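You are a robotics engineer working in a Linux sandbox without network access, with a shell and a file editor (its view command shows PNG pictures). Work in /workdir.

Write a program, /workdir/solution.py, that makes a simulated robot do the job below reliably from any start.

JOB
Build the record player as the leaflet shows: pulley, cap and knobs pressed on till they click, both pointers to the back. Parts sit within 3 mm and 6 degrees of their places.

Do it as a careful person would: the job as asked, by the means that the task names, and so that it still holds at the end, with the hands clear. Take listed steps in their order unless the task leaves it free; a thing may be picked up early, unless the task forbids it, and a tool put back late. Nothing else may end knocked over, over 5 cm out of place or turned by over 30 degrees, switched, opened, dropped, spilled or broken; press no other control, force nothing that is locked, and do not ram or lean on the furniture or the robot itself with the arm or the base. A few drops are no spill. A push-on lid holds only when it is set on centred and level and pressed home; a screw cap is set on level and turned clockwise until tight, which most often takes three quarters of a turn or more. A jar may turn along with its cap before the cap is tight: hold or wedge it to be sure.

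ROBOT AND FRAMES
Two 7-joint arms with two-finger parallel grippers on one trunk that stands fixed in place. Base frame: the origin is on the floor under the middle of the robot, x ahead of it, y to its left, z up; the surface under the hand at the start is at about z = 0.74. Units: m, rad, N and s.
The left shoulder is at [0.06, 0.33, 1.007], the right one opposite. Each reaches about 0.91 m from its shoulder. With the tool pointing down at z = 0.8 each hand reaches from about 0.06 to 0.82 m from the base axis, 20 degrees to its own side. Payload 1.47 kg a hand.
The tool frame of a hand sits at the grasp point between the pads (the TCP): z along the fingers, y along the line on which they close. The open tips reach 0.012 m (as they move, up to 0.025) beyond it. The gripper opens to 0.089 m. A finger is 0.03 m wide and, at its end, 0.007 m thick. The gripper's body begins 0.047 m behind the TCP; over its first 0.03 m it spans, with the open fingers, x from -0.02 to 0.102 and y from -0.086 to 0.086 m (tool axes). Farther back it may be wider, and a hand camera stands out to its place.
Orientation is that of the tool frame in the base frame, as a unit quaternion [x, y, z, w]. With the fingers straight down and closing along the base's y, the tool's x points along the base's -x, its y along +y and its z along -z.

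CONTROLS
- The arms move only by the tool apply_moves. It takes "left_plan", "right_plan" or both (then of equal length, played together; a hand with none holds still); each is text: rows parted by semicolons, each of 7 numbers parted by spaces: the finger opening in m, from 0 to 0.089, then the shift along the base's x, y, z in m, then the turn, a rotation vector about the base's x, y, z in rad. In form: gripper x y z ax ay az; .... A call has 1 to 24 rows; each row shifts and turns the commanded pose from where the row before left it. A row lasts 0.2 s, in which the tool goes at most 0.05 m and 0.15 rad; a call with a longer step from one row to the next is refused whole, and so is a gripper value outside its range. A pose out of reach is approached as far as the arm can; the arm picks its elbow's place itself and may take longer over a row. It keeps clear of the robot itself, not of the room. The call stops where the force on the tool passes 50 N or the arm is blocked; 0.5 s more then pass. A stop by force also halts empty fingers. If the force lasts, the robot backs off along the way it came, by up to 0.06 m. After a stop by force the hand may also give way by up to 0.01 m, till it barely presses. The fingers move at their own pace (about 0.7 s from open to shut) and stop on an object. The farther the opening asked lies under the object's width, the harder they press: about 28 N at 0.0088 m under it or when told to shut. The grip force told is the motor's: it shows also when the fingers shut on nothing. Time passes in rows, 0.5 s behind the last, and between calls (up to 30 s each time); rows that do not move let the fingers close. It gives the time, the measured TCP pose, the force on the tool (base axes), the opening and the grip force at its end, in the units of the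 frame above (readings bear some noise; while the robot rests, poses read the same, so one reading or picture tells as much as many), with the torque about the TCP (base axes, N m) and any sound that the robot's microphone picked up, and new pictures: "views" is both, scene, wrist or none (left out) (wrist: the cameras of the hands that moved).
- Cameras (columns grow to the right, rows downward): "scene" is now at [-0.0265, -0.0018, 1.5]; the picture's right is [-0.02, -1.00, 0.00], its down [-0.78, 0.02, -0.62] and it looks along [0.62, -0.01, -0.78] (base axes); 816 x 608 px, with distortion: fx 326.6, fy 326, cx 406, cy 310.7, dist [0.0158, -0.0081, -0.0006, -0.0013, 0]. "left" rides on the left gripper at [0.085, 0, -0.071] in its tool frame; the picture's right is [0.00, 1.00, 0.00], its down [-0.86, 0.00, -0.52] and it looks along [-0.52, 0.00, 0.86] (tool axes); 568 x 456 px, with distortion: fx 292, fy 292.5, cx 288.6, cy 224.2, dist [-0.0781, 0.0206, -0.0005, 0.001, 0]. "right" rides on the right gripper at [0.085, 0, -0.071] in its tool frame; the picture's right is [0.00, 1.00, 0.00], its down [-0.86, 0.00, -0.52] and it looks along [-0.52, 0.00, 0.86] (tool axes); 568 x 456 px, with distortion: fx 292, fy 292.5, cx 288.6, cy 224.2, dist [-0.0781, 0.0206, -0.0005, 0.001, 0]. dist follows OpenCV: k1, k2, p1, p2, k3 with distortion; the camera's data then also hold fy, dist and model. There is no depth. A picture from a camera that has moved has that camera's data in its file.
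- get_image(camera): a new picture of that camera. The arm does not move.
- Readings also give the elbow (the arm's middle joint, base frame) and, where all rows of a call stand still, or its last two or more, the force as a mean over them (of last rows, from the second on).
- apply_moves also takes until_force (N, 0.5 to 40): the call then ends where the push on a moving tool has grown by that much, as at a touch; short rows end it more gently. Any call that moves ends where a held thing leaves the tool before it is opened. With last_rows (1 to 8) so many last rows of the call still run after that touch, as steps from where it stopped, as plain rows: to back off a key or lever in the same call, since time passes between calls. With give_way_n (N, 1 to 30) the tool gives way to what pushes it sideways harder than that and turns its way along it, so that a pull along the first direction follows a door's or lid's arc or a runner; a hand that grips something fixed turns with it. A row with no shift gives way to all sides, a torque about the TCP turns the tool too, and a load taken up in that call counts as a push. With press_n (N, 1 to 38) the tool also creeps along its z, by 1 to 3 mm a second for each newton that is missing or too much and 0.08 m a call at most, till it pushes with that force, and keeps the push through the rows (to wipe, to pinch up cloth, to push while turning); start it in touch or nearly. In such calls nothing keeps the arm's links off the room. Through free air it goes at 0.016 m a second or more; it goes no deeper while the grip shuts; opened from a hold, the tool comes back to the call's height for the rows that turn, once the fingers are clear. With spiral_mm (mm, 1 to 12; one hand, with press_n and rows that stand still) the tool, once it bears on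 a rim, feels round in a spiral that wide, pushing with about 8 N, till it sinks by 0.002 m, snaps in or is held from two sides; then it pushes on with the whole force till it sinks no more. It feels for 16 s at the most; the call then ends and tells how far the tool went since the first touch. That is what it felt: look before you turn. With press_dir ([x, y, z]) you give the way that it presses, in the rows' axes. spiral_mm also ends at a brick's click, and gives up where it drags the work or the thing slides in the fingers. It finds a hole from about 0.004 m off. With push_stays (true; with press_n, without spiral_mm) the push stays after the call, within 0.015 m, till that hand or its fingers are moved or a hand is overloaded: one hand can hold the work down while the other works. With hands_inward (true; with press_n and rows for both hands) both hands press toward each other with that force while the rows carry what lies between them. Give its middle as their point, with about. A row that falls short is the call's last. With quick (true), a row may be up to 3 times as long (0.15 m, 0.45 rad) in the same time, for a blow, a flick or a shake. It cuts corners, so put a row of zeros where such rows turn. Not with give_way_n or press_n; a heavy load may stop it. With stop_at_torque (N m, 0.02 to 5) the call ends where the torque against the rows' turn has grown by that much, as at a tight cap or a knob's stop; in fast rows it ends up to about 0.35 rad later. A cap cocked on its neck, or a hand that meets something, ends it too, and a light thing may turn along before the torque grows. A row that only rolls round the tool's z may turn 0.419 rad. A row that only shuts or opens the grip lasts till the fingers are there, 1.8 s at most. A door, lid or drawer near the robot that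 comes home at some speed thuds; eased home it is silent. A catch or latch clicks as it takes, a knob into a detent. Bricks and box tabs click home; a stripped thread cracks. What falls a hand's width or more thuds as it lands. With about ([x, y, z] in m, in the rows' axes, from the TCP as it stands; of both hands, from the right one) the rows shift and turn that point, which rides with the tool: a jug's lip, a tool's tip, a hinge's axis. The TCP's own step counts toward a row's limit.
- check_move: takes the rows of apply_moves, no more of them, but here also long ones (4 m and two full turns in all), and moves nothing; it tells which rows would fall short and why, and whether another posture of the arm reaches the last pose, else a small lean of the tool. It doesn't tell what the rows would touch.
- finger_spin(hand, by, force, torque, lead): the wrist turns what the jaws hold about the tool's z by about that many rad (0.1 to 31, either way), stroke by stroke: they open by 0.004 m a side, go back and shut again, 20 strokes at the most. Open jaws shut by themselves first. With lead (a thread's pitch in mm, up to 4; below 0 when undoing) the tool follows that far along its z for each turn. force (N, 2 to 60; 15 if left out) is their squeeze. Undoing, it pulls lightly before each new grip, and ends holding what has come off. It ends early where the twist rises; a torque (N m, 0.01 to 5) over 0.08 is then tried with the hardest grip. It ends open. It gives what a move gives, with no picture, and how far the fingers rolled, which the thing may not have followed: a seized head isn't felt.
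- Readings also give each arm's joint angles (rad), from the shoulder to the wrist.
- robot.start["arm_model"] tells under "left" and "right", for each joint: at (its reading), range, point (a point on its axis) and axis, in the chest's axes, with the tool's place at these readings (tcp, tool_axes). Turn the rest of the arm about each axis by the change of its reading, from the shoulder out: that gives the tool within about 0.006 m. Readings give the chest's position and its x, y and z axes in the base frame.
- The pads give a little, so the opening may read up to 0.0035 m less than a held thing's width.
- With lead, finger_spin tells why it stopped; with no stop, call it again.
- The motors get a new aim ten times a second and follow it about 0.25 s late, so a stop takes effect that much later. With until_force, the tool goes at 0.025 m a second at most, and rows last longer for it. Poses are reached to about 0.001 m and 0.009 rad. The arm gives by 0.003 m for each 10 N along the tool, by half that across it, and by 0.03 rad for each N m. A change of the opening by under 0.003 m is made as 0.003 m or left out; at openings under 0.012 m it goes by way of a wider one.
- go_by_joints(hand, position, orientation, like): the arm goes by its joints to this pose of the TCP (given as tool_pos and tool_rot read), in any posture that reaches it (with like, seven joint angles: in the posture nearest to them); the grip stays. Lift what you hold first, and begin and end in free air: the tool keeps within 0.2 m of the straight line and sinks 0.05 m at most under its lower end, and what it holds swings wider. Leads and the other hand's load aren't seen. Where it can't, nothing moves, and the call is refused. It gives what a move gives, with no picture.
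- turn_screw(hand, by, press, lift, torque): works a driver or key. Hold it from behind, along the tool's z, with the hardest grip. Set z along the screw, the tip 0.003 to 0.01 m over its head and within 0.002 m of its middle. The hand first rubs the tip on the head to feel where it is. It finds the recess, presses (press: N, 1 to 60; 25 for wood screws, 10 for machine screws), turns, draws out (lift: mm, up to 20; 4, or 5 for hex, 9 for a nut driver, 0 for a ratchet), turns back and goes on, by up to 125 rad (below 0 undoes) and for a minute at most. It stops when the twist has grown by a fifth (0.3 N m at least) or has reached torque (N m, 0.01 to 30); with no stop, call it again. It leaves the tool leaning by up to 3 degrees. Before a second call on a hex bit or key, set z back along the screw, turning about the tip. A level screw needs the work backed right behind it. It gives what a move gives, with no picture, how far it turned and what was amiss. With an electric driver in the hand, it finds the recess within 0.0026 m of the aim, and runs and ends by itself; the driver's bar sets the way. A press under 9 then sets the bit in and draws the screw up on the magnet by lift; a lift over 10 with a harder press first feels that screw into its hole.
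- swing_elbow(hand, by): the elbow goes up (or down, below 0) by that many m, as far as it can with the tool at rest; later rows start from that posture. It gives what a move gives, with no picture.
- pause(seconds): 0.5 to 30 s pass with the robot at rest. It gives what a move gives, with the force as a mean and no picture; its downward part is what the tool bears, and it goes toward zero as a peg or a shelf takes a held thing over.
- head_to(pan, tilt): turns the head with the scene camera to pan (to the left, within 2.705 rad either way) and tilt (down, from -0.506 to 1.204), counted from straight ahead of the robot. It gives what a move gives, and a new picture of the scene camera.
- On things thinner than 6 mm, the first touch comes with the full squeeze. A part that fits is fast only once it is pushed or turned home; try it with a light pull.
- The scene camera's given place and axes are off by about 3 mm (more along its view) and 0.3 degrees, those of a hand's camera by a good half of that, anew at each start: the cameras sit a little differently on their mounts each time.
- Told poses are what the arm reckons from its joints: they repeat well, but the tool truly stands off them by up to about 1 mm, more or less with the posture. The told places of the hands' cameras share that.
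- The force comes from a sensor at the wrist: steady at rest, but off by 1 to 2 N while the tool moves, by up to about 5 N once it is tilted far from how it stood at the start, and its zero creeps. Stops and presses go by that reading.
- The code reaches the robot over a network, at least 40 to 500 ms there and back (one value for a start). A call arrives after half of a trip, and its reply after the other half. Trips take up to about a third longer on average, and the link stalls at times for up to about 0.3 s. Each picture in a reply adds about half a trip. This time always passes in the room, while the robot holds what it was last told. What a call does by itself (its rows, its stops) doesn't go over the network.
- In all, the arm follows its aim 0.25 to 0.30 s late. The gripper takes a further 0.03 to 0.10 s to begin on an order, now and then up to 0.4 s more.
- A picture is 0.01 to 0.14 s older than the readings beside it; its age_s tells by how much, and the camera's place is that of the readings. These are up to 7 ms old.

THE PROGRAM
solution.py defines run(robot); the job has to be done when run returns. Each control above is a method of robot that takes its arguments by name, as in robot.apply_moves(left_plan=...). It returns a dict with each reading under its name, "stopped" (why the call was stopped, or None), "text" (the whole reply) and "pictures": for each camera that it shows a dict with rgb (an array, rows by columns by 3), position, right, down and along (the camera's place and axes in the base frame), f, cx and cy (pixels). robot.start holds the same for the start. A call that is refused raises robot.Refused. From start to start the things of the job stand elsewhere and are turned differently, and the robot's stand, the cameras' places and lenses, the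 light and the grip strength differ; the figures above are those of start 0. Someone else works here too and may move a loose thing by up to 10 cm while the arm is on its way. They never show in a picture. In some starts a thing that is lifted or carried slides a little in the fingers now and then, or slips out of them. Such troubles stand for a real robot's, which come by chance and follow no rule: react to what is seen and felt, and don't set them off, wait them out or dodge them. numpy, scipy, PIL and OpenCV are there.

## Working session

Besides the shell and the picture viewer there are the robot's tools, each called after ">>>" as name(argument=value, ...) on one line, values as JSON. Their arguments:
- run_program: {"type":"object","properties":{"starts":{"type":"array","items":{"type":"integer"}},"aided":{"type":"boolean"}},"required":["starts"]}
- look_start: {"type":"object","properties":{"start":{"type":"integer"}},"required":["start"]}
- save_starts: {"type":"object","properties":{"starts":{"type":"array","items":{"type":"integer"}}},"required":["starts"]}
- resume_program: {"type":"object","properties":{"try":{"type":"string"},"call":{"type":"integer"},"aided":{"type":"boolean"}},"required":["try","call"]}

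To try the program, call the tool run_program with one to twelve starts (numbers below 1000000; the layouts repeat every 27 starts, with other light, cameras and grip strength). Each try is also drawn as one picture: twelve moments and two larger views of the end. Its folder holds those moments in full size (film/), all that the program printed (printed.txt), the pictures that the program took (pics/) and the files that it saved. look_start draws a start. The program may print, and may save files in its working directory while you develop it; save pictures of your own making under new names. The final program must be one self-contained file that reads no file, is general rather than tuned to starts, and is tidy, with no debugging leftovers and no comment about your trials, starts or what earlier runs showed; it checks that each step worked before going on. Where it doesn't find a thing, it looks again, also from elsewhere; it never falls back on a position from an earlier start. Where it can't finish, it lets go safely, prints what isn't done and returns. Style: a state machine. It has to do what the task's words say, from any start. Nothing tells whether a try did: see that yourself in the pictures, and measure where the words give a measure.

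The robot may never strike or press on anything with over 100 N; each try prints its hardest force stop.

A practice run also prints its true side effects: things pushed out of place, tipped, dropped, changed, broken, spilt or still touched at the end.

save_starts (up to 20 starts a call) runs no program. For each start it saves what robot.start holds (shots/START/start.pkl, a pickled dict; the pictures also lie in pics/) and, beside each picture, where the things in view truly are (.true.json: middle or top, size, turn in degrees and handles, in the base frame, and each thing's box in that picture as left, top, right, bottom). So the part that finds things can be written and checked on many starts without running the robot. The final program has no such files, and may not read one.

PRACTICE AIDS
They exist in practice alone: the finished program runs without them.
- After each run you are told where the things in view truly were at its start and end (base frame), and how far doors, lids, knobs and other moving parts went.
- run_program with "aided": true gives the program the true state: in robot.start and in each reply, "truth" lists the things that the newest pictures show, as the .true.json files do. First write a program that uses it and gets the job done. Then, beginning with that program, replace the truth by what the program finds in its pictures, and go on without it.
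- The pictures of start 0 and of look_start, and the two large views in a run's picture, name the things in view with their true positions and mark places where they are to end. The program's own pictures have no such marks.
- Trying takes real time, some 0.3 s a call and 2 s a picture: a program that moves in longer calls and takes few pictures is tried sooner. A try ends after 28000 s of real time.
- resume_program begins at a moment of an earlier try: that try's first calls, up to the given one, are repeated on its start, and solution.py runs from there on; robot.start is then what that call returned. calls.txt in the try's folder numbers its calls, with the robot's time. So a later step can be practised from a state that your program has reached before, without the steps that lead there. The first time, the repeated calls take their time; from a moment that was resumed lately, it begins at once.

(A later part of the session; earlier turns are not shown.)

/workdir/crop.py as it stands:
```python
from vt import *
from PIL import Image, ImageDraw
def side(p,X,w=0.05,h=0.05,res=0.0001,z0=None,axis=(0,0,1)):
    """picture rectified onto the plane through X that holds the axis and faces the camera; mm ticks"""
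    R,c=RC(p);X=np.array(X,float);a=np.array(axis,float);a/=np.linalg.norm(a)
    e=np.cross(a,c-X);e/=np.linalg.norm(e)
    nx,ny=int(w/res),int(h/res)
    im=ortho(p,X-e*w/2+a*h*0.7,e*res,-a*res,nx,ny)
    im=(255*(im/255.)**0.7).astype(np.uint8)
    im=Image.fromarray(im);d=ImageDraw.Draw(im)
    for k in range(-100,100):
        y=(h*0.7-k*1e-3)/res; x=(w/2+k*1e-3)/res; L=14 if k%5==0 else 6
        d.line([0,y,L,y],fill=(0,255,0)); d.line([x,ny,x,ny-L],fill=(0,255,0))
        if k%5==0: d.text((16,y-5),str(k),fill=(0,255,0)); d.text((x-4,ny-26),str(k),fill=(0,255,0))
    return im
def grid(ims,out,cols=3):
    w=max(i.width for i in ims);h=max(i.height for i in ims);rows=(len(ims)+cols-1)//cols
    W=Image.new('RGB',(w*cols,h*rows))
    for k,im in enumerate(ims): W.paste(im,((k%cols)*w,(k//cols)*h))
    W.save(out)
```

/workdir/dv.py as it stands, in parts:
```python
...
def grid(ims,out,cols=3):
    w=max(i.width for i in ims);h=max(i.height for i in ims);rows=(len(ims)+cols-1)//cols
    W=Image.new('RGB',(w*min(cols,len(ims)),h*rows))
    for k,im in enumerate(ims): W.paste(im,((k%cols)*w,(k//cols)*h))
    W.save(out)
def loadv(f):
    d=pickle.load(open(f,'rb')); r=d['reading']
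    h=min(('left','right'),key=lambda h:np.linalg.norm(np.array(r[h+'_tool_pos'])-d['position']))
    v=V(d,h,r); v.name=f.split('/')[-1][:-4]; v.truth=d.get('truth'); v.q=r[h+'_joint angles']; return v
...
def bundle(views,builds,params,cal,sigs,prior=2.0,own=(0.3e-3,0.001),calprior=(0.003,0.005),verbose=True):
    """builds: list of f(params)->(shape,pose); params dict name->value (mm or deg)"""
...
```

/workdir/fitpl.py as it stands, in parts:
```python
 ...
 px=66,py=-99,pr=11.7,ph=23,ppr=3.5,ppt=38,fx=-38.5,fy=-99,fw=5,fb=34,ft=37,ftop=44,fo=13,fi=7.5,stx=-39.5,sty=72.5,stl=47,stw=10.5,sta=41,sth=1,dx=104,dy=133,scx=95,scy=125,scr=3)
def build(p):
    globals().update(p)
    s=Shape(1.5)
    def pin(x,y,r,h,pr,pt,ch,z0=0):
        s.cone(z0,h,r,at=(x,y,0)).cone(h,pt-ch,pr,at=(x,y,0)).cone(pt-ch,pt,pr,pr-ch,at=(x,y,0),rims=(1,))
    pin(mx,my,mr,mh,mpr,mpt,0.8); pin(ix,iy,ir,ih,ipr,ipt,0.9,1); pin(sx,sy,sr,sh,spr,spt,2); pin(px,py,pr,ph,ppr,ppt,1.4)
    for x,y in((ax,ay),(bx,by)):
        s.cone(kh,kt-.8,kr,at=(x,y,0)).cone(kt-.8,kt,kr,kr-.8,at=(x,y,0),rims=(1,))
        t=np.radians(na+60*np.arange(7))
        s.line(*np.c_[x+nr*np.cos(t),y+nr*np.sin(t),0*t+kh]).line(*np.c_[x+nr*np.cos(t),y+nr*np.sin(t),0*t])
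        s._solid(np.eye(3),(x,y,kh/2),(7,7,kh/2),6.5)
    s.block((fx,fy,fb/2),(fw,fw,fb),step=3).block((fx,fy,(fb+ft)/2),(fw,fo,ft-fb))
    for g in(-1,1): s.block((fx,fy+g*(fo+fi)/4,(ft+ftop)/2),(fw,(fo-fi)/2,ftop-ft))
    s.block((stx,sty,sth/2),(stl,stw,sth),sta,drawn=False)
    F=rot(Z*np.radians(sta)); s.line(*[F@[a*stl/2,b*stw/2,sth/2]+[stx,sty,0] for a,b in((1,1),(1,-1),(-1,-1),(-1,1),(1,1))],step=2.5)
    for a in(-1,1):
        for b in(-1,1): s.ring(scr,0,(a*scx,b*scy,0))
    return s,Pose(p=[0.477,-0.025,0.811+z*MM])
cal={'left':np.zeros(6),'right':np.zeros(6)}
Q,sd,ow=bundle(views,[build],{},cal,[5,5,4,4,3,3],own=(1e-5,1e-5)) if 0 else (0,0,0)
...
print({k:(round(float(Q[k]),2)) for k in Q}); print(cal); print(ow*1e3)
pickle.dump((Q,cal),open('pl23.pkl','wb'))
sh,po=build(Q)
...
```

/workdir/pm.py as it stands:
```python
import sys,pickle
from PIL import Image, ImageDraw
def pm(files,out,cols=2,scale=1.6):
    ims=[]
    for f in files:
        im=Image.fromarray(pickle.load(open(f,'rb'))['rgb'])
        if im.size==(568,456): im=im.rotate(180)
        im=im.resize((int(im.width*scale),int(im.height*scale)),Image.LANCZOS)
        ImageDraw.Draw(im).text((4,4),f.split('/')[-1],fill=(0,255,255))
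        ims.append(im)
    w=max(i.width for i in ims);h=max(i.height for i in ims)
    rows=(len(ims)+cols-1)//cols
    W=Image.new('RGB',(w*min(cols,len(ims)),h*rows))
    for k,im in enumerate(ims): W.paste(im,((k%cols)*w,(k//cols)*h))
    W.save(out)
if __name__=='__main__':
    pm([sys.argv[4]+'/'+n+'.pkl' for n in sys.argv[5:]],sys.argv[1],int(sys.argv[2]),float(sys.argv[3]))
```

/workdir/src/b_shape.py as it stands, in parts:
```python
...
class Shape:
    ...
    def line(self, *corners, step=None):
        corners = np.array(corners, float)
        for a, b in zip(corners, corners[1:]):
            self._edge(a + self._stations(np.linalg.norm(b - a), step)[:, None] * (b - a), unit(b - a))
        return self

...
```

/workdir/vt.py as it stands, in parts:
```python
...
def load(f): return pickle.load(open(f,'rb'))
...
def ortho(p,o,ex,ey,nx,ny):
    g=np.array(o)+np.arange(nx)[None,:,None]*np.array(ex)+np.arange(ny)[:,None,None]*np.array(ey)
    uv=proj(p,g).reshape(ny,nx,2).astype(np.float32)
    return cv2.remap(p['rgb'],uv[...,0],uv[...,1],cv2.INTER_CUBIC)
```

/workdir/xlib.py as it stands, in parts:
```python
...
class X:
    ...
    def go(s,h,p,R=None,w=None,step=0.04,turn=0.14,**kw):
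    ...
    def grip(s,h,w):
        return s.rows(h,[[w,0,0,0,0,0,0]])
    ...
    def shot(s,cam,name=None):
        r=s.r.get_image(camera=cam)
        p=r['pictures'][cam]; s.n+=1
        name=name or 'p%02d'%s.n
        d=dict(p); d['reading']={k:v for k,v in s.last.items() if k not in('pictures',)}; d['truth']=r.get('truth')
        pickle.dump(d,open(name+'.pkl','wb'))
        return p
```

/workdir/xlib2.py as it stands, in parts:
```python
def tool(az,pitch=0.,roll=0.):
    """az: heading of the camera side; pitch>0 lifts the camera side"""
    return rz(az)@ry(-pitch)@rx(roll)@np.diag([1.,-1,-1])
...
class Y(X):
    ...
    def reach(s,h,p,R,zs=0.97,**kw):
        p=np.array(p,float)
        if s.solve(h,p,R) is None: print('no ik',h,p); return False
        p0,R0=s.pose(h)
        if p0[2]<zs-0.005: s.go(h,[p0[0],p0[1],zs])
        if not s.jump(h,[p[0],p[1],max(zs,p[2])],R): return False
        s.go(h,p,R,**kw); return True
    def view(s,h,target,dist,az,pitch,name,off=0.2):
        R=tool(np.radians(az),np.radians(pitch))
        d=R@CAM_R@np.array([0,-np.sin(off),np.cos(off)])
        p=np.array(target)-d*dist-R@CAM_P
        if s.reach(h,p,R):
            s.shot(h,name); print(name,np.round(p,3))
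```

View /workdir/v/a.png

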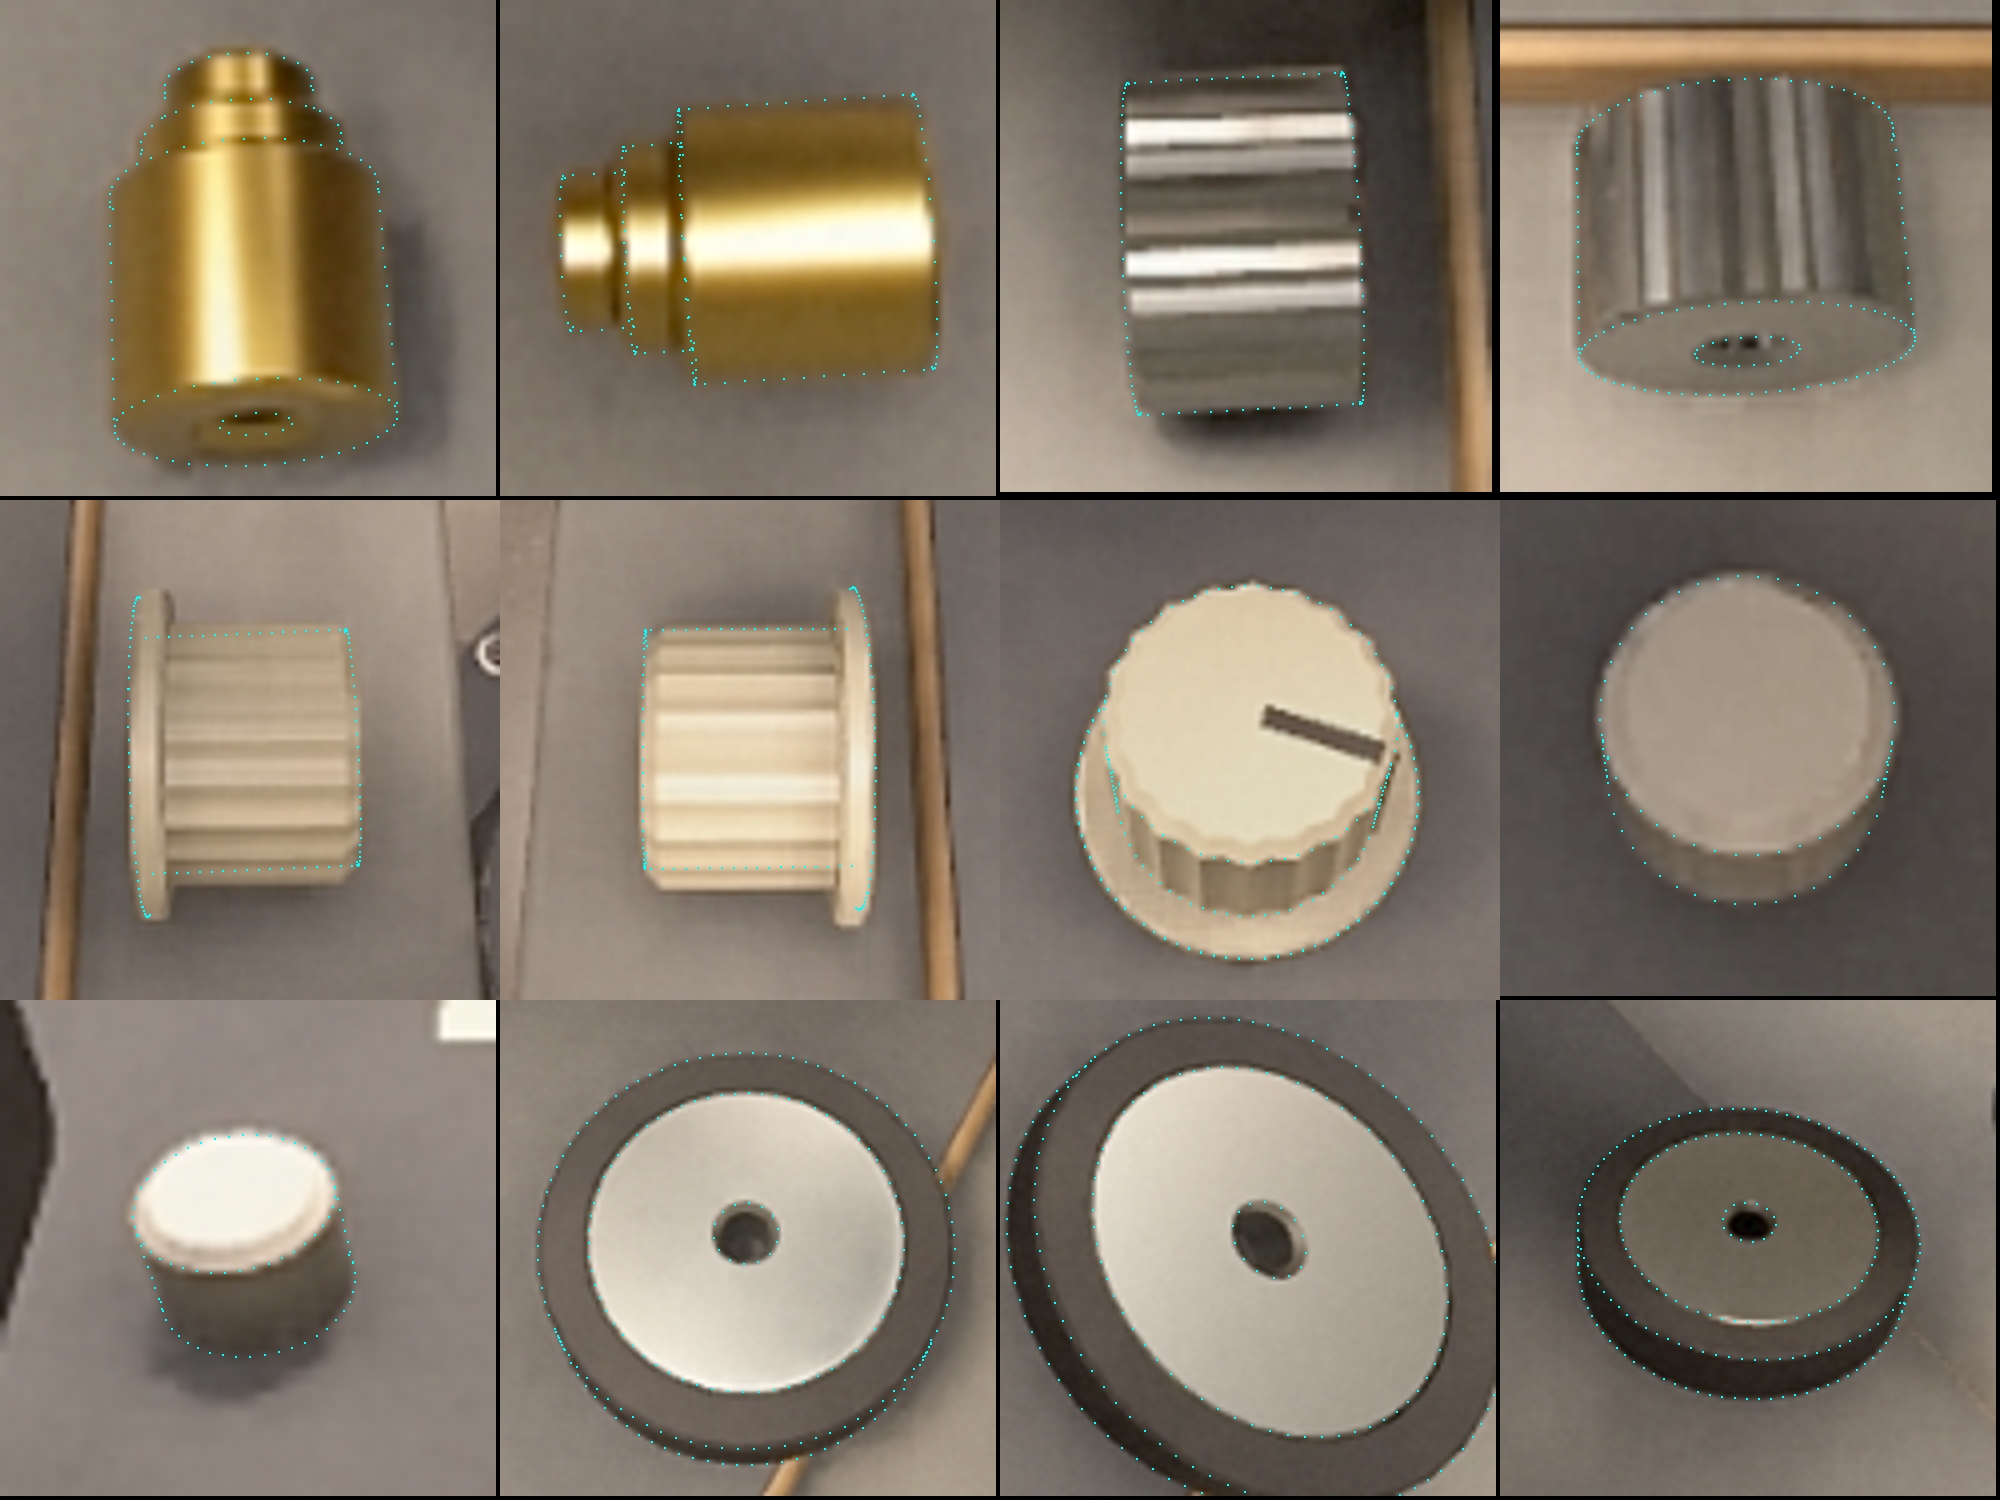

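View /workdir/v/b.png

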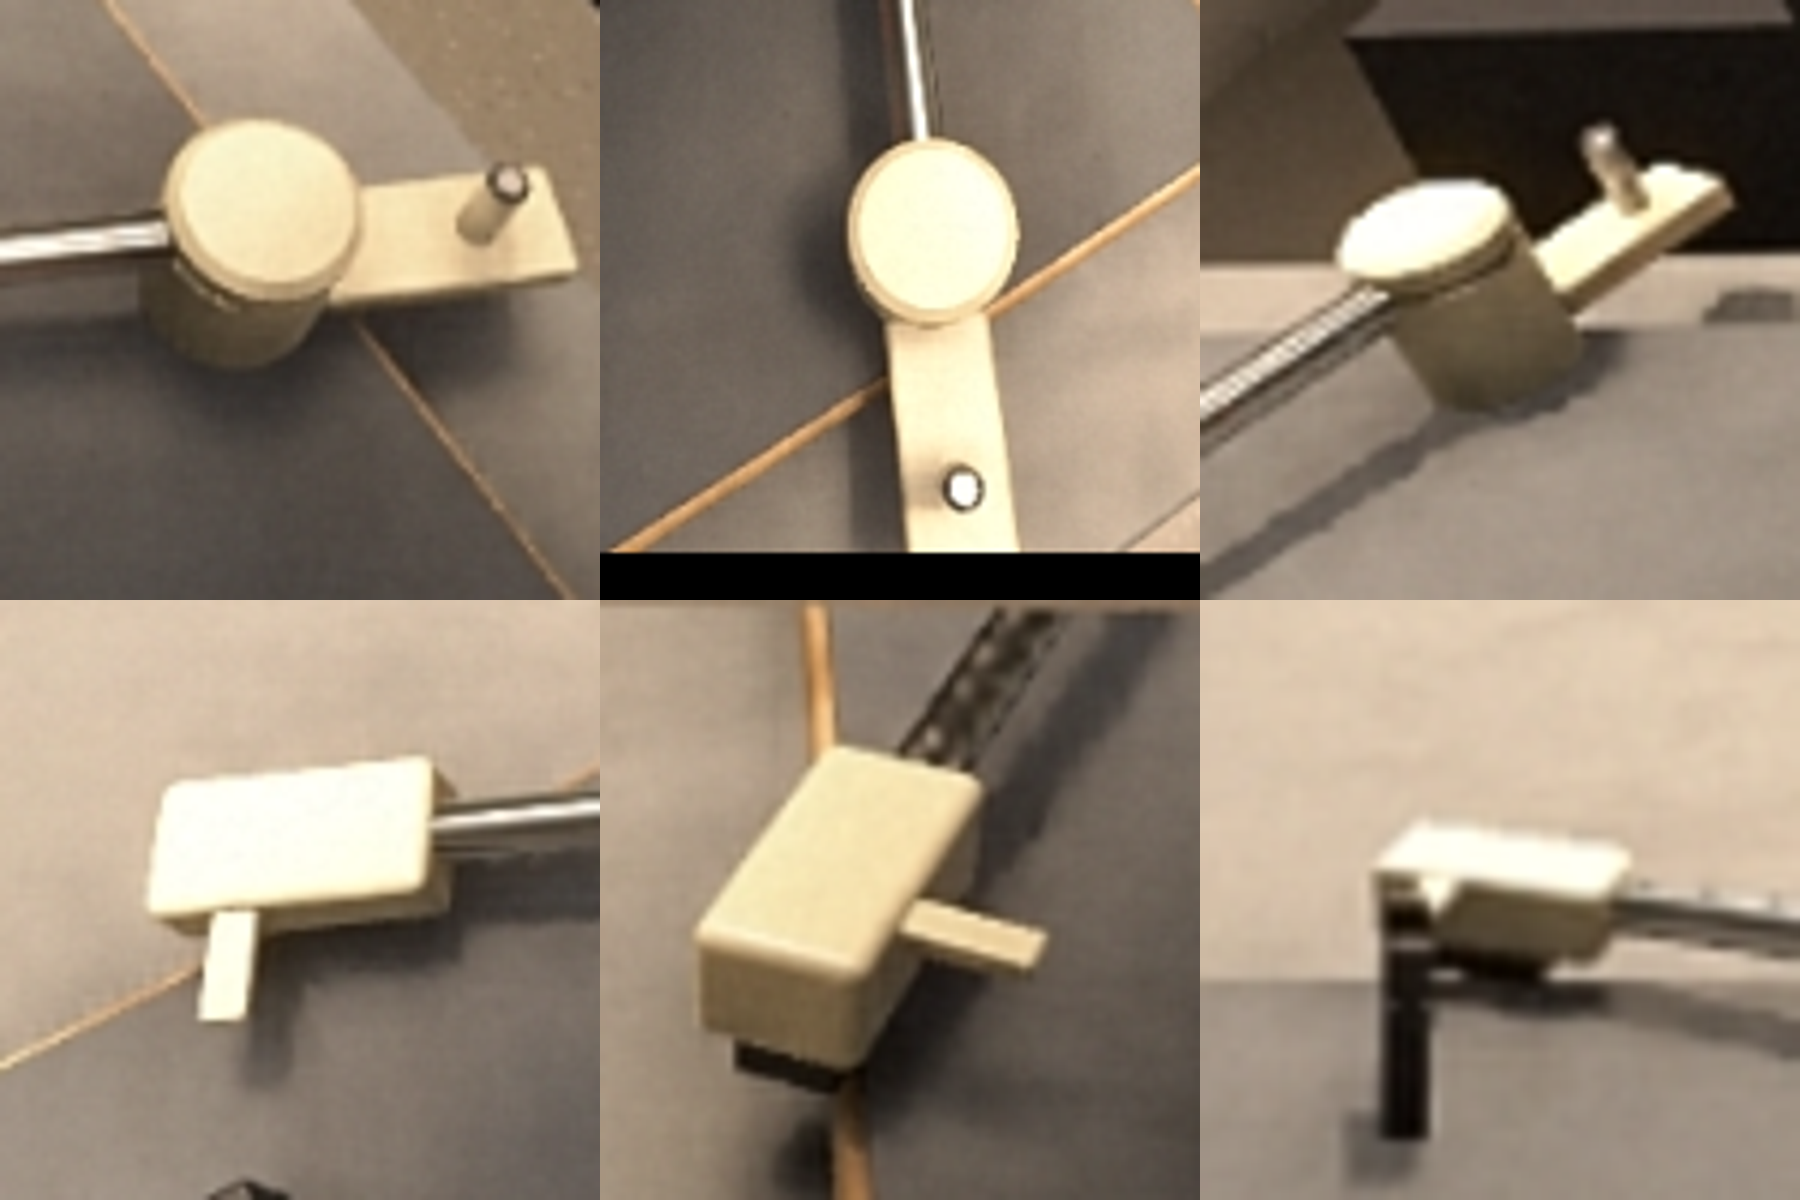

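```bash
cd /workdir; cat > e3.py <<'E'
def run(robot):
    x=Y(robot)
    rng=np.random.default_rng(0)
    for h,o,sg in(('right','left',1),('left','right',-1)):
        x.reach(o,[0.25,0.5*sg,1.1],tool(0),zs=1.05)
        k=0
        for az in (-120,-75,-30,15,60,105,150):
            for pitch,dist in((-12,0.2),(35,0.17)):
                t=np.array([0.477,-0.025,0.82])+np.r_[rng.uniform(-.05,.05),rng.uniform(-.08,.08),0]
                x.view(h,t,dist,az*sg,pitch,'%s%02d'%(h,k),0.1); k+=1
    # gripper geometry: the right camera watches the left hand
    x.reach('left',[0.45,0.10,1.0],tool(0),zs=1.0)
    R=tool(np.radians(90),np.radians(110))
    x.reach('right',[0.45,-0.1,1.0],R,zs=1.0)
    x.shot('right','g_side')
    x.go('left',[0.45,0.10,1.0],tool(np.radians(90)))
    for w in (0.089,0.06,0.045,0.03,0.02,0.013,0.0):
        x.grip('left',w); x.shot('right','g_%d'%(w*1000)); x.shot('left','f_%d'%(w*1000)); print(w,x.last['left_width'],x.last['left_tool_pos'])
E
cat kin.py xlib.py xlib2.py e3.py > solution.py
```

```text
(no output)
```

>>> run_program(starts=[23,50], aided=true)

```text
start 23: the program ran to its end; ended at 154 s after 137 calls; force stops 0; side effects: none; picture: runs/006_start23/film.png
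truly, at the start (base frame, m): idler wheel middle [0.601, -0.227, 0.755], turned -16.0 degrees; platter middle [0.491, 0.308, 0.77], turned -77.0 degrees; pickup arm middle [0.347, -0.377, 0.761], turned 66.0 degrees; counterweight middle [0.547, -0.429, 0.75], turned 3.0 degrees; motor pulley middle [0.551, -0.273, 0.757], turned 152.0 degrees; idler cap middle [0.308, 0.045, 0.756], turned -6.0 degrees; pointer knob middle [0.309, 0.28, 0.76], turned -19.0 degrees; pointer knob middle [0.263, 0.128, 0.751], turned 91.0 degrees; record player plinth middle [0.477, -0.025, 0.804], turned -90.0 degrees; grey job board middle [0.447, -0.025, 0.759], turned -90.0 degrees; record player leaflet middle [0.807, -0.04, 0.873], turned -96.0 degrees
truly, at the end (base frame, m): idler wheel middle [0.601, -0.227, 0.755], turned -16.0 degrees; platter middle [0.491, 0.308, 0.77], turned -77.0 degrees; pickup arm middle [0.347, -0.377, 0.761], turned 66.0 degrees; motor pulley middle [0.551, -0.273, 0.757], turned 152.0 degrees; idler cap middle [0.308, 0.045, 0.756], turned -6.0 degrees; pointer knob middle [0.309, 0.28, 0.76], turned -19.0 degrees; pointer knob middle [0.263, 0.128, 0.751], turned 91.0 degrees; record player plinth middle [0.477, -0.025, 0.804], turned -90.0 degrees; grey job board middle [0.447, -0.025, 0.759], turned -90.0 degrees; record player leaflet middle [0.807, -0.04, 0.873], turned -96.0 degrees
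right00 [ 0.479 -0.082  0.927]
right01 [ 0.46  -0.053  0.881]
right02 [0.514 0.018 0.927]
right03 [0.473 0.067 0.881]
right04 [0.502 0.033 0.927]
right05 [ 0.459 -0.076  0.881]
right06 [ 0.535 -0.094  0.927]
right07 [ 0.445 -0.092  0.881]
right08 [0.525 0.002 0.927]
right09 [ 0.428 -0.087  0.881]
right10 [ 0.424 -0.062  0.927]
right11 [ 0.509 -0.057  0.881]
right12 [ 0.468 -0.032  0.927]
no ik right [np.float64(0.5764395012123158), np.float64(0.02322866043834994), 0.97]
left00 [0.484 0.019 0.927]
no ik left [ 0.52454967 -0.09249108  0.88068391]
left02 [0.447 0.033 0.927]
left03 [ 0.465 -0.111  0.881]
left04 [0.496 0.049 0.927]
left05 [ 0.471 -0.076  0.881]
left06 [ 0.507 -0.06   0.927]
left07 [ 0.431 -0.036  0.881]
left08 [0.478 0.017 0.927]
left09 [0.421 0.044 0.881]
left10 [0.429 0.006 0.927]
left11 [ 0.521 -0.011  0.881]
left12 [ 0.494 -0.107  0.927]
left13 [ 0.51  -0.052  0.881]
0.089 0.0888 [0.4498, 0.0999, 0.9998]
0.06 0.06 [0.4498, 0.0999, 0.9998]
0.045 0.0448 [0.4498, 0.0999, 0.9998]
0.03 0.03 [0.4498, 0.0999, 0.9998]
0.02 0.02 [0.4498, 0.0999, 0.9998]
0.013 0.0128 [0.4498, 0.0999, 0.9998]
0.0 0.0 [0.4498, 0.0999, 0.9998]

start 50: the program ran to its end; ended at 168 s after 136 calls; force stops 0; side effects: none; picture: runs/006_start50/film.png
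truly, at the start (base frame, m): idler wheel middle [0.601, -0.227, 0.755], turned -16.0 degrees; platter middle [0.491, 0.308, 0.77], turned -77.0 degrees; pickup arm middle [0.347, -0.377, 0.761], turned 66.0 degrees; counterweight middle [0.547, -0.429, 0.75], turned 3.0 degrees; motor pulley middle [0.552, -0.273, 0.757], turned 152.0 degrees; idler cap middle [0.308, 0.045, 0.756], turned -6.0 degrees; pointer knob middle [0.309, 0.28, 0.76], turned -19.0 degrees; pointer knob middle [0.263, 0.129, 0.751], turned 91.0 degrees; record player plinth middle [0.477, -0.025, 0.804], turned -90.0 degrees; grey job board middle [0.447, -0.025, 0.759], turned -90.0 degrees
truly, at the end (base frame, m): idler wheel middle [0.601, -0.227, 0.755], turned -16.0 degrees; platter middle [0.491, 0.308, 0.77], turned -77.0 degrees; pickup arm middle [0.347, -0.377, 0.761], turned 66.0 degrees; motor pulley middle [0.552, -0.273, 0.757], turned 152.0 degrees; idler cap middle [0.308, 0.045, 0.756], turned -6.0 degrees; pointer knob middle [0.309, 0.28, 0.76], turned -19.0 degrees; pointer knob middle [0.263, 0.129, 0.751], turned 91.0 degrees; record player plinth middle [0.477, -0.025, 0.804], turned -90.0 degrees; grey job board middle [0.447, -0.025, 0.759], turned -90.0 degrees; record player leaflet middle [0.807, -0.039, 0.873], turned -96.0 degrees
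right00 [ 0.479 -0.082  0.927]
right01 [ 0.46  -0.053  0.881]
right02 [0.514 0.018 0.927]
right03 [0.473 0.067 0.881]
right04 [0.502 0.033 0.927]
right05 [ 0.459 -0.076  0.881]
right06 [ 0.535 -0.094  0.927]
right07 [ 0.445 -0.092  0.881]
right08 [0.525 0.002 0.927]
right09 [ 0.428 -0.087  0.881]
right10 [ 0.424 -0.062  0.927]
right11 [ 0.509 -0.057  0.881]
right12 [ 0.468 -0.032  0.927]
no ik right [np.float64(0.5764395012123158), np.float64(0.02322866043834994), 0.97]
left00 [0.484 0.019 0.927]
no ik left [ 0.52454967 -0.09249108  0.88068391]
left02 [0.447 0.033 0.927]
left03 [ 0.465 -0.111  0.881]
left04 [0.496 0.049 0.927]
left05 [ 0.471 -0.076  0.881]
left06 [ 0.507 -0.06   0.927]
left07 [ 0.431 -0.036  0.881]
left08 [0.478 0.017 0.927]
left09 [0.421 0.044 0.881]
left10 [0.429 0.006 0.927]
left11 [ 0.521 -0.011  0.881]
left12 [ 0.494 -0.107  0.927]
left13 [ 0.51  -0.052  0.881]
0.089 0.0888 [0.4503, 0.0997, 1.0005]
0.06 0.0601 [0.4502, 0.0998, 1.0005]
0.045 0.0447 [0.4502, 0.0998, 1.0005]
0.03 0.03 [0.4502, 0.0997, 1.0005]
0.02 0.0199 [0.4502, 0.0998, 1.0005]
0.013 0.0128 [0.4502, 0.0998, 1.0005]
0.0 0.0 [0.4503, 0.0998, 1.0005]
```

```bash
cd /workdir; ls -l --time-style=full-iso runs/006_start23 runs/006_start50 | awk '{print $7,$9}' | head -100 | sed -n '1,8p;50,60p'; python3 pm.py v/a.png 4 0.85 runs/006_start23 g_side g_89 g_45 g_13 f_89 f_45 f_20 f_13
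```

```text
 
 
00:00:00.000000000 calls.txt
19:01:51.609395461 f_0.pkl
19:01:47.906820628 f_13.pkl
19:01:44.098229574 f_20.pkl
19:01:40.772060747 f_30.pkl
19:01:37.115357178 f_45.pkl
 
 
 
00:00:00.000000000 calls.txt
19:01:59.808814241 f_0.pkl
19:01:55.912060067 f_13.pkl
19:01:50.562133497 f_20.pkl
19:01:46.842545390 f_30.pkl
19:01:43.301167067 f_45.pkl
19:01:39.216706697 f_60.pkl
19:01:34.921661866 f_89.pkl
```

View /workdir/v/a.png

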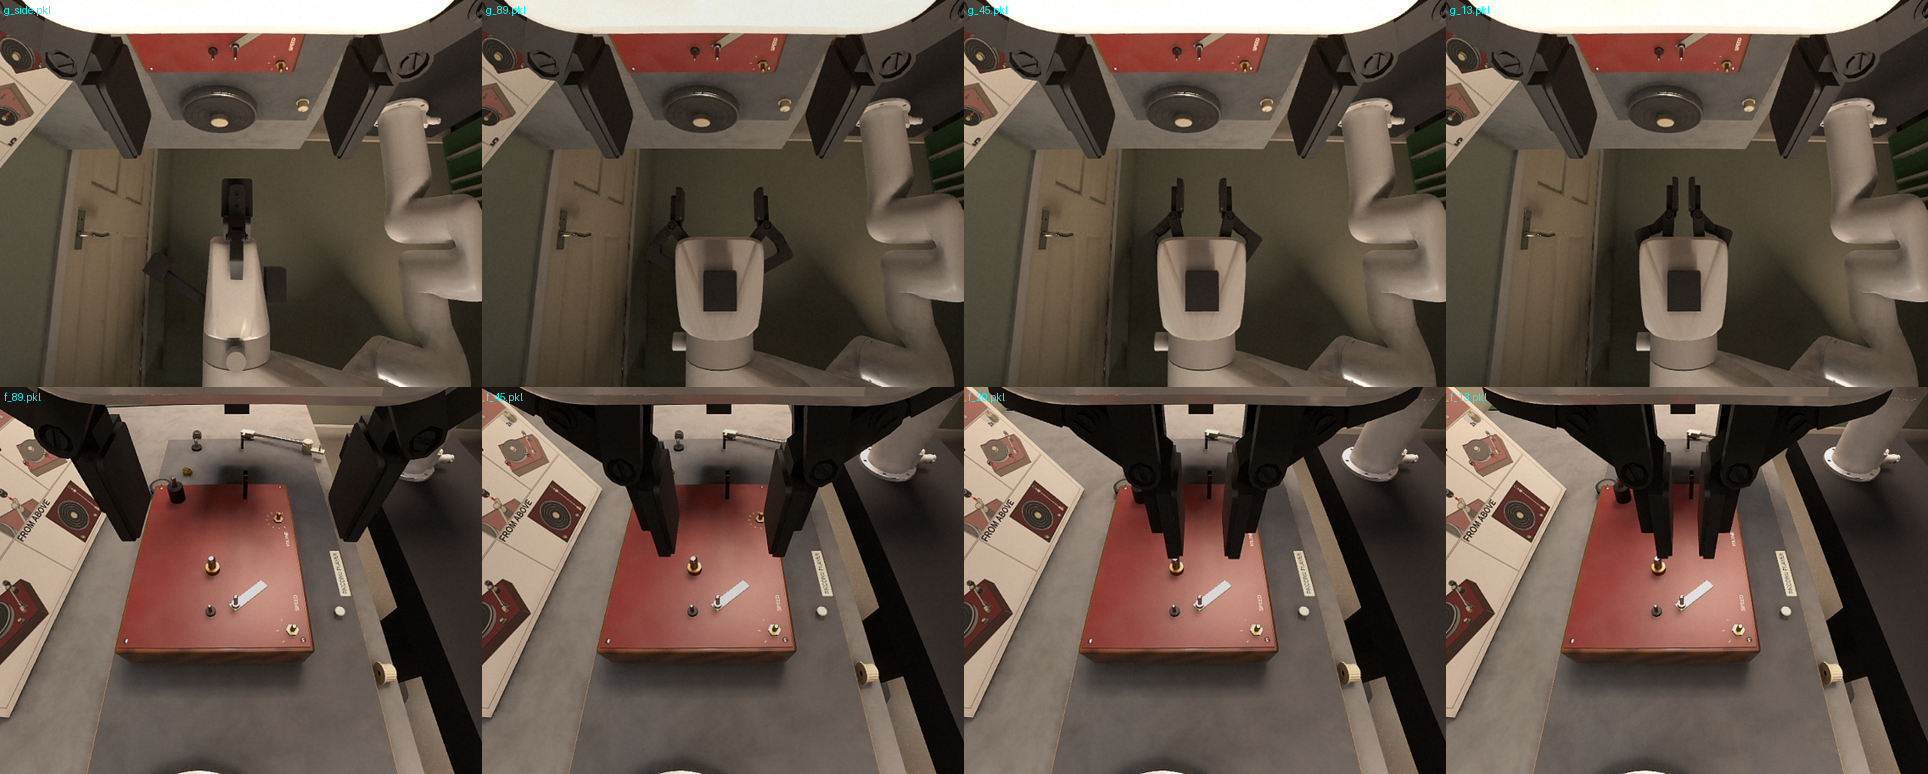

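```bash
cd /workdir; python3 - <<'E'
from crop import *
from scipy.spatial.transform import Rotation as Rot
R='runs/006_start23/'
def tv(n,ax,off,w=0.22,h=0.26,res=0.0004,z0=0.04,gam=0.5):
    p=load(R+n+'.pkl');r=p['reading'];T=Rot.from_quat(r['left_tool_rot']).as_matrix();t=np.array(r['left_tool_pos'])
    e=T[:,ax];o=t+T[:,1-ax]*off
    nx,ny=int(w/res),int(h/res)
    im=ortho(p,o-e*w/2+T[:,2]*z0,e*res,-T[:,2]*res,nx,ny); im=Image.fromarray((255*(im/255.)**gam).astype(np.uint8));d=ImageDraw.Draw(im)
    st=10 if w>0.15 else 5
    for k in range(-300,300,st):
        y=(z0-k*1e-3)/res;x=(w/2+k*1e-3)/res
        d.line([0,y,10,y],fill=(0,255,0));d.text((12,y-5),str(k),fill=(0,255,0));d.line([x,ny,x,ny-10],fill=(0,255,0))
        if k%(2*st)==0:d.text((x-6,ny-22),str(k),fill=(0,255,0))
    return im
grid([tv('g_side',0,0,0.24),tv('g_89',1,0,0.24),tv('g_13',1,0,0.24),tv('g_side',0,0.048,.1,.1,.00016,.035),tv('g_89',1,-0.015,.12,.1,.0002,.035),tv('g_13',1,-0.015,.1,.1,.00016,.035)],'v/a.png',3)
E
cat > fitarm.py <<'E'
from dv import *
import glob,kin
src=open('fitpl.py').read(); exec(src[src.index('def build'):src.index("cal={'left'")])
Q,cal0=pickle.load(open('pl23.pkl','rb'))
out={}
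for st in (23,50):
    R='runs/006_start%d/'%st
    views=[loadv(f) for f in sorted(glob.glob(R+'left*.pkl')+glob.glob(R+'right*.pkl'))]
    cal={'left':np.zeros(6),'right':np.zeros(6)}
    fixed=lambda p:build({**Q,**p})
    bundle(views,[fixed],dict(z=0),cal,[6,5,4,4,3,3,2,2],own=(2e-4,5e-4),verbose=False)
    Q2,sd,ow=bundle(views,[build],Q,cal,[2.5,2,2,1.5,1.5,1,1,1,.8,.8],own=(1.5e-3,3e-3),verbose=False)
    print(st,{k:(round(float(Q2[k]),2)) for k in Q2}); print(cal)
    for v,o in zip(views,ow): print(v.name,np.round(1e3*v.tool.R@o[:3],2),np.round(1e3*v.tool.R@o[3:],2),np.array(v.q))
    out[st]=[(v.hand,v.q,v.tool.R,v.tool.p,v.told.R,v.told.p,v.cam.R,v.cam.p) for v in views]
pickle.dump(out,open('armfit.pkl','wb'))
E
python3 fitarm.py
```

```text
23 {'z': -0.14, 'mx': 4.79, 'my': 92.95, 'mr': 5.91, 'mh': 3.51, 'mpr': 1.91, 'mpt': 15.6, 'ix': -23.87, 'iy': 84.66, 'ir': 4.61, 'ih': 5.79, 'ipr': 2.42, 'ipt': 21.74, 'sx': 4.82, 'sy': 35.02, 'sr': 8.65, 'sh': 7.57, 'spr': 4.9, 'spt': 24.68, 'ax': -85.91, 'ay': 115.83, 'bx': -85.85, 'by': -51.65, 'kh': 2.74, 'kr': 2.82, 'kt': 13.18, 'nr': 7.08, 'na': 0.18, 'px': 65.68, 'py': -99.58, 'pr': 11.78, 'ph': 23.41, 'ppr': 3.92, 'ppt': 40.4, 'fx': -39.03, 'fy': -99.52, 'fw': 5.7, 'fb': 37.36, 'ft': 36.97, 'ftop': 45.32, 'fo': 15.62, 'fi': 10.42, 'stx': -39.08, 'sty': 71.91, 'stl': 51.01, 'stw': 11.19, 'sta': 40.03, 'sth': 1.81, 'dx': 104.0, 'dy': 133.0, 'scx': 95.74, 'scy': 126.28, 'scr': 1.93}
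{'left': array([ 0.0012,  0.0009, -0.0014, -0.0002,  0.0001, -0.0016]), 'right': array([ 0.0017,  0.0006, -0.0038,  0.0011, -0.0014,  0.    ])}
left00 [1.46 0.71 0.39] [ 0.42 -0.08  0.53] [0.476 0.099 0.131 2.1   0.108 0.756 2.63 ]
left02 [1.36 0.85 0.27] [-1.54 -1.33  0.42] [0.438 0.059 0.14  2.115 0.246 0.92  1.737]
left03 [1.72 0.81 0.37] [ 0.64 -1.5  -0.06] [ 1.054  0.927 -0.086  0.949 -0.38   1.686  2.332]
left04 [1.3  0.29 0.31] [-0.03  0.25 -0.35] [0.44  0.276 0.063 1.798 0.182 1.182 0.946]
left05 [ 1.76  0.67 -0.18] [1.09 1.   0.14] [ 0.969  0.433  0.01   1.808 -0.752  0.997  1.951]
left06 [ 1.25  0.49 -0.08] [1.22 1.57 0.1 ] [ 0.698  0.635 -0.023  1.239  0.098  1.464  0.394]
left07 [ 1.24  0.62 -0.09] [-0.53 -0.93 -0.15] [ 0.763  0.091  0.03   2.353 -1.119  0.33   1.546]
left08 [ 0.75  1.31 -0.17] [-0.8   0.75 -0.46] [ 0.602  0.363  0.087  1.656 -0.106  1.323 -0.321]
left09 [1.4  0.58 0.09] [-0.29  1.21 -0.45] [ 0.88  -0.089 -0.157  2.581  1.171  0.187 -1.445]
left10 [ 1.31  1.14 -0.1 ] [ 0.28 -0.89  0.5 ] [ 0.848  0.192 -0.052  1.911 -0.185  1.155 -0.948]
left11 [1.05 1.   0.06] [-0.59  1.18 -0.22] [ 0.457  0.382 -0.01   1.894  0.805  0.913 -1.909]
left12 [1.07 1.5  0.54] [-2.07 -3.07 -1.05] [ 0.853  0.499  0.009  1.499 -0.239  1.117 -1.656]
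left13 [ 1.17  1.71 -0.22] [-1.56  1.97 -0.07] [ 0.438  0.752  0.094  1.264  0.459  1.473 -2.222]
right00 [-0.62 -1.24 -0.22] [-2.93  2.86  0.55] [ 0.436 -0.017  0.059  2.234  0.169  0.749  2.475]
right01 [-0.6  -0.6   0.41] [-1.7  -2.21 -0.24] [ 0.763  0.628 -0.075  1.424 -0.162  1.672  2.813]
right02 [-0.49 -1.49 -0.14] [-2.11  1.48  0.13] [0.546 0.326 0.045 1.763 0.222 0.995 1.78 ]
right03 [-0.32 -1.15  0.63] [-1.73  0.4  -0.4 ] [ 0.991  0.763 -0.052  1.229 -0.428  1.569  2.351]
right04 [-0.03 -1.37 -0.02] [-1.5   1.29 -0.46] [0.536 0.44  0.099 1.567 0.157 1.227 1.093]
right05 [-0.86 -0.89  0.1 ] [-0.71  0.94 -0.38] [ 0.716  0.073  0.058  2.316 -0.895  0.796  1.958]
right06 [-0.14 -0.49 -0.15] [-1.2   2.46  1.  ] [0.41  0.403 0.04  1.595 0.028 1.347 0.18 ]
right07 [-1.4  -0.44 -0.42] [-2.1   0.84 -0.6 ] [ 0.103 -0.119  0.347  2.621 -1.183  0.075  1.36 ]
right08 [-0.47 -0.58  0.19] [-1.8   0.7  -0.53] [ 0.604  0.539  0.066  1.391 -0.115  1.405 -0.354]
right09 [-1.47 -0.93 -0.39] [-0.21 -0.42  0.66] [ 0.714 -0.152 -0.112  2.632  1.187  0.25  -1.553]
right10 [-0.82 -1.04 -0.45] [-1.21  1.74  0.41] [ 0.681  0.047  0.04   2.094 -0.213  1.103 -1.004]
right11 [-0.94 -1.13 -0.17] [-1.3   2.44  0.17] [ 0.332  0.279  0.005  2.032  0.782  0.948 -2.007]
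right12 [-1.02 -0.75 -0.18] [-3.33  1.94  0.3 ] [ 0.571  0.112  0.138  2.053 -0.267  0.927 -1.754]
50 {'z': -0.1, 'mx': 4.61, 'my': 93.05, 'mr': 5.93, 'mh': 3.41, 'mpr': 1.89, 'mpt': 15.7, 'ix': -24.12, 'iy': 84.75, 'ir': 4.68, 'ih': 5.79, 'ipr': 2.39, 'ipt': 21.73, 'sx': 4.71, 'sy': 34.98, 'sr': 8.69, 'sh': 7.5, 'spr': 4.89, 'spt': 24.7, 'ax': -86.33, 'ay': 115.83, 'bx': -86.22, 'by': -52.09, 'kh': 2.8, 'kr': 2.79, 'kt': 13.26, 'nr': 7.13, 'na': 0.21, 'px': 65.89, 'py': -100.07, 'pr': 11.82, 'ph': 23.41, 'ppr': 3.93, 'ppt': 40.51, 'fx': -39.16, 'fy': -100.03, 'fw': 5.68, 'fb': 37.54, 'ft': 36.62, 'ftop': 45.55, 'fo': 15.64, 'fi': 10.42, 'stx': -39.36, 'sty': 71.96, 'stl': 51.22, 'stw': 11.28, 'sta': 40.08, 'sth': 1.79, 'dx': 104.0, 'dy': 133.0, 'scx': 96.2, 'scy': 126.75, 'scr': 2.2}
{'left': array([-0.0019,  0.001 ,  0.001 ,  0.0016,  0.0004, -0.    ]), 'right': array([ 0.0006,  0.0017, -0.0021,  0.0012, -0.0009, -0.0028])}
left00 [-0.43  1.57  0.32] [ 2.17 -0.05  0.33] [0.515 0.101 0.093 2.096 0.117 0.759 2.623]
left02 [-0.56  1.73  0.15] [ 0.08 -0.63  0.68] [0.476 0.056 0.105 2.121 0.244 0.911 1.745]
left03 [-0.32  1.53  0.22] [ 0.94 -0.5  -1.17] [ 1.044  0.93  -0.07   0.942 -0.391  1.693  2.337]
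left04 [-0.07  1.38 -0.15] [ 1.63  0.65 -0.41] [0.435 0.278 0.07  1.794 0.178 1.183 0.942]
left05 [ 0.09  1.28 -0.09] [ 1.6   0.65 -0.36] [ 0.976  0.44   0.005  1.799 -0.754  1.011  1.953]
left06 [-0.09  0.8  -0.44] [3.16 1.4  0.02] [ 0.696  0.634 -0.019  1.244  0.096  1.459  0.4  ]
left07 [-0.38  1.09  0.24] [ 0.26 -0.67 -0.41] [ 0.757  0.094  0.037  2.351 -1.089  0.335  1.513]
left08 [-0.45  1.83 -0.32] [-0.39  1.43  0.39] [ 0.593  0.367  0.098  1.653 -0.113  1.323 -0.321]
left09 [-0.35  1.04  0.25] [ 0.69  0.55 -0.13] [ 0.822 -0.089 -0.101  2.574  1.227  0.195 -1.496]
left10 [-0.62  1.72 -0.39] [ 1.03 -0.25  1.45] [ 0.833  0.185 -0.035  1.92  -0.194  1.15  -0.944]
left11 [-0.74  1.46 -0.2 ] [0.21 0.49 0.34] [ 0.449  0.386  0.003  1.888  0.791  0.915 -1.895]
left12 [-0.97  1.96  0.07] [-0.42 -1.19 -0.93] [ 0.843  0.496  0.019  1.503 -0.243  1.115 -1.653]
left13 [-0.97  1.66 -0.37] [ 0.33  1.71 -0.6 ] [ 0.44   0.754  0.096  1.257  0.457  1.477 -2.231]
right00 [ 0.6  -0.44  0.14] [0.9  0.06 0.46] [ 0.461 -0.014  0.037  2.231  0.157  0.749  2.484]
right01 [-0.08 -0.38 -0.4 ] [ 1.26 -2.55 -0.01] [ 0.771  0.635 -0.089  1.415 -0.154  1.676  2.808]
right02 [0.65 0.22 0.01] [0.49 0.49 0.53] [0.517 0.326 0.08  1.765 0.206 0.993 1.787]
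right03 [ 0.12 -0.4   0.34] [ 0.88 -0.54 -0.5 ] [ 1.016  0.759 -0.089  1.237 -0.407  1.553  2.34 ]
right04 [0.26 0.12 0.03] [0.75 0.6  0.9 ] [0.539 0.442 0.096 1.566 0.157 1.225 1.091]
right05 [ 0.14 -0.53  0.03] [ 0.83 -0.24 -0.32] [ 0.717  0.068  0.052  2.318 -0.895  0.792  1.953]
right06 [ 0.59 -0.21  0.19] [1.39 0.5  0.79] [0.415 0.408 0.037 1.587 0.021 1.358 0.183]
right07 [ 0.21 -0.51  0.18] [-0.07 -1.71 -0.81] [ 0.122 -0.12   0.333  2.621 -1.182  0.084  1.361]
right08 [ 0.25 -0.37  0.41] [ 1.39 -0.19  0.6 ] [ 0.599  0.534  0.07   1.4   -0.113  1.4   -0.36 ]
right09 [ 0.17 -0.38  0.01] [ 1.15 -2.17 -0.5 ] [ 0.778 -0.152 -0.178  2.632  1.164  0.248 -1.539]
right10 [ 0.43 -0.41  0.11] [ 0.1   0.98 -0.09] [ 0.668  0.049  0.052  2.093 -0.213  1.105 -1.002]
right11 [ 0.2  -0.22 -0.03] [ 0.41 -0.09 -0.39] [ 0.276  0.278  0.066  2.032  0.763  0.939 -1.991]
right12 [ 0.19 -0.4   0.03] [ 0.44 -0.73  0.27] [ 0.515  0.112  0.195  2.056 -0.274  0.923 -1.754]
```

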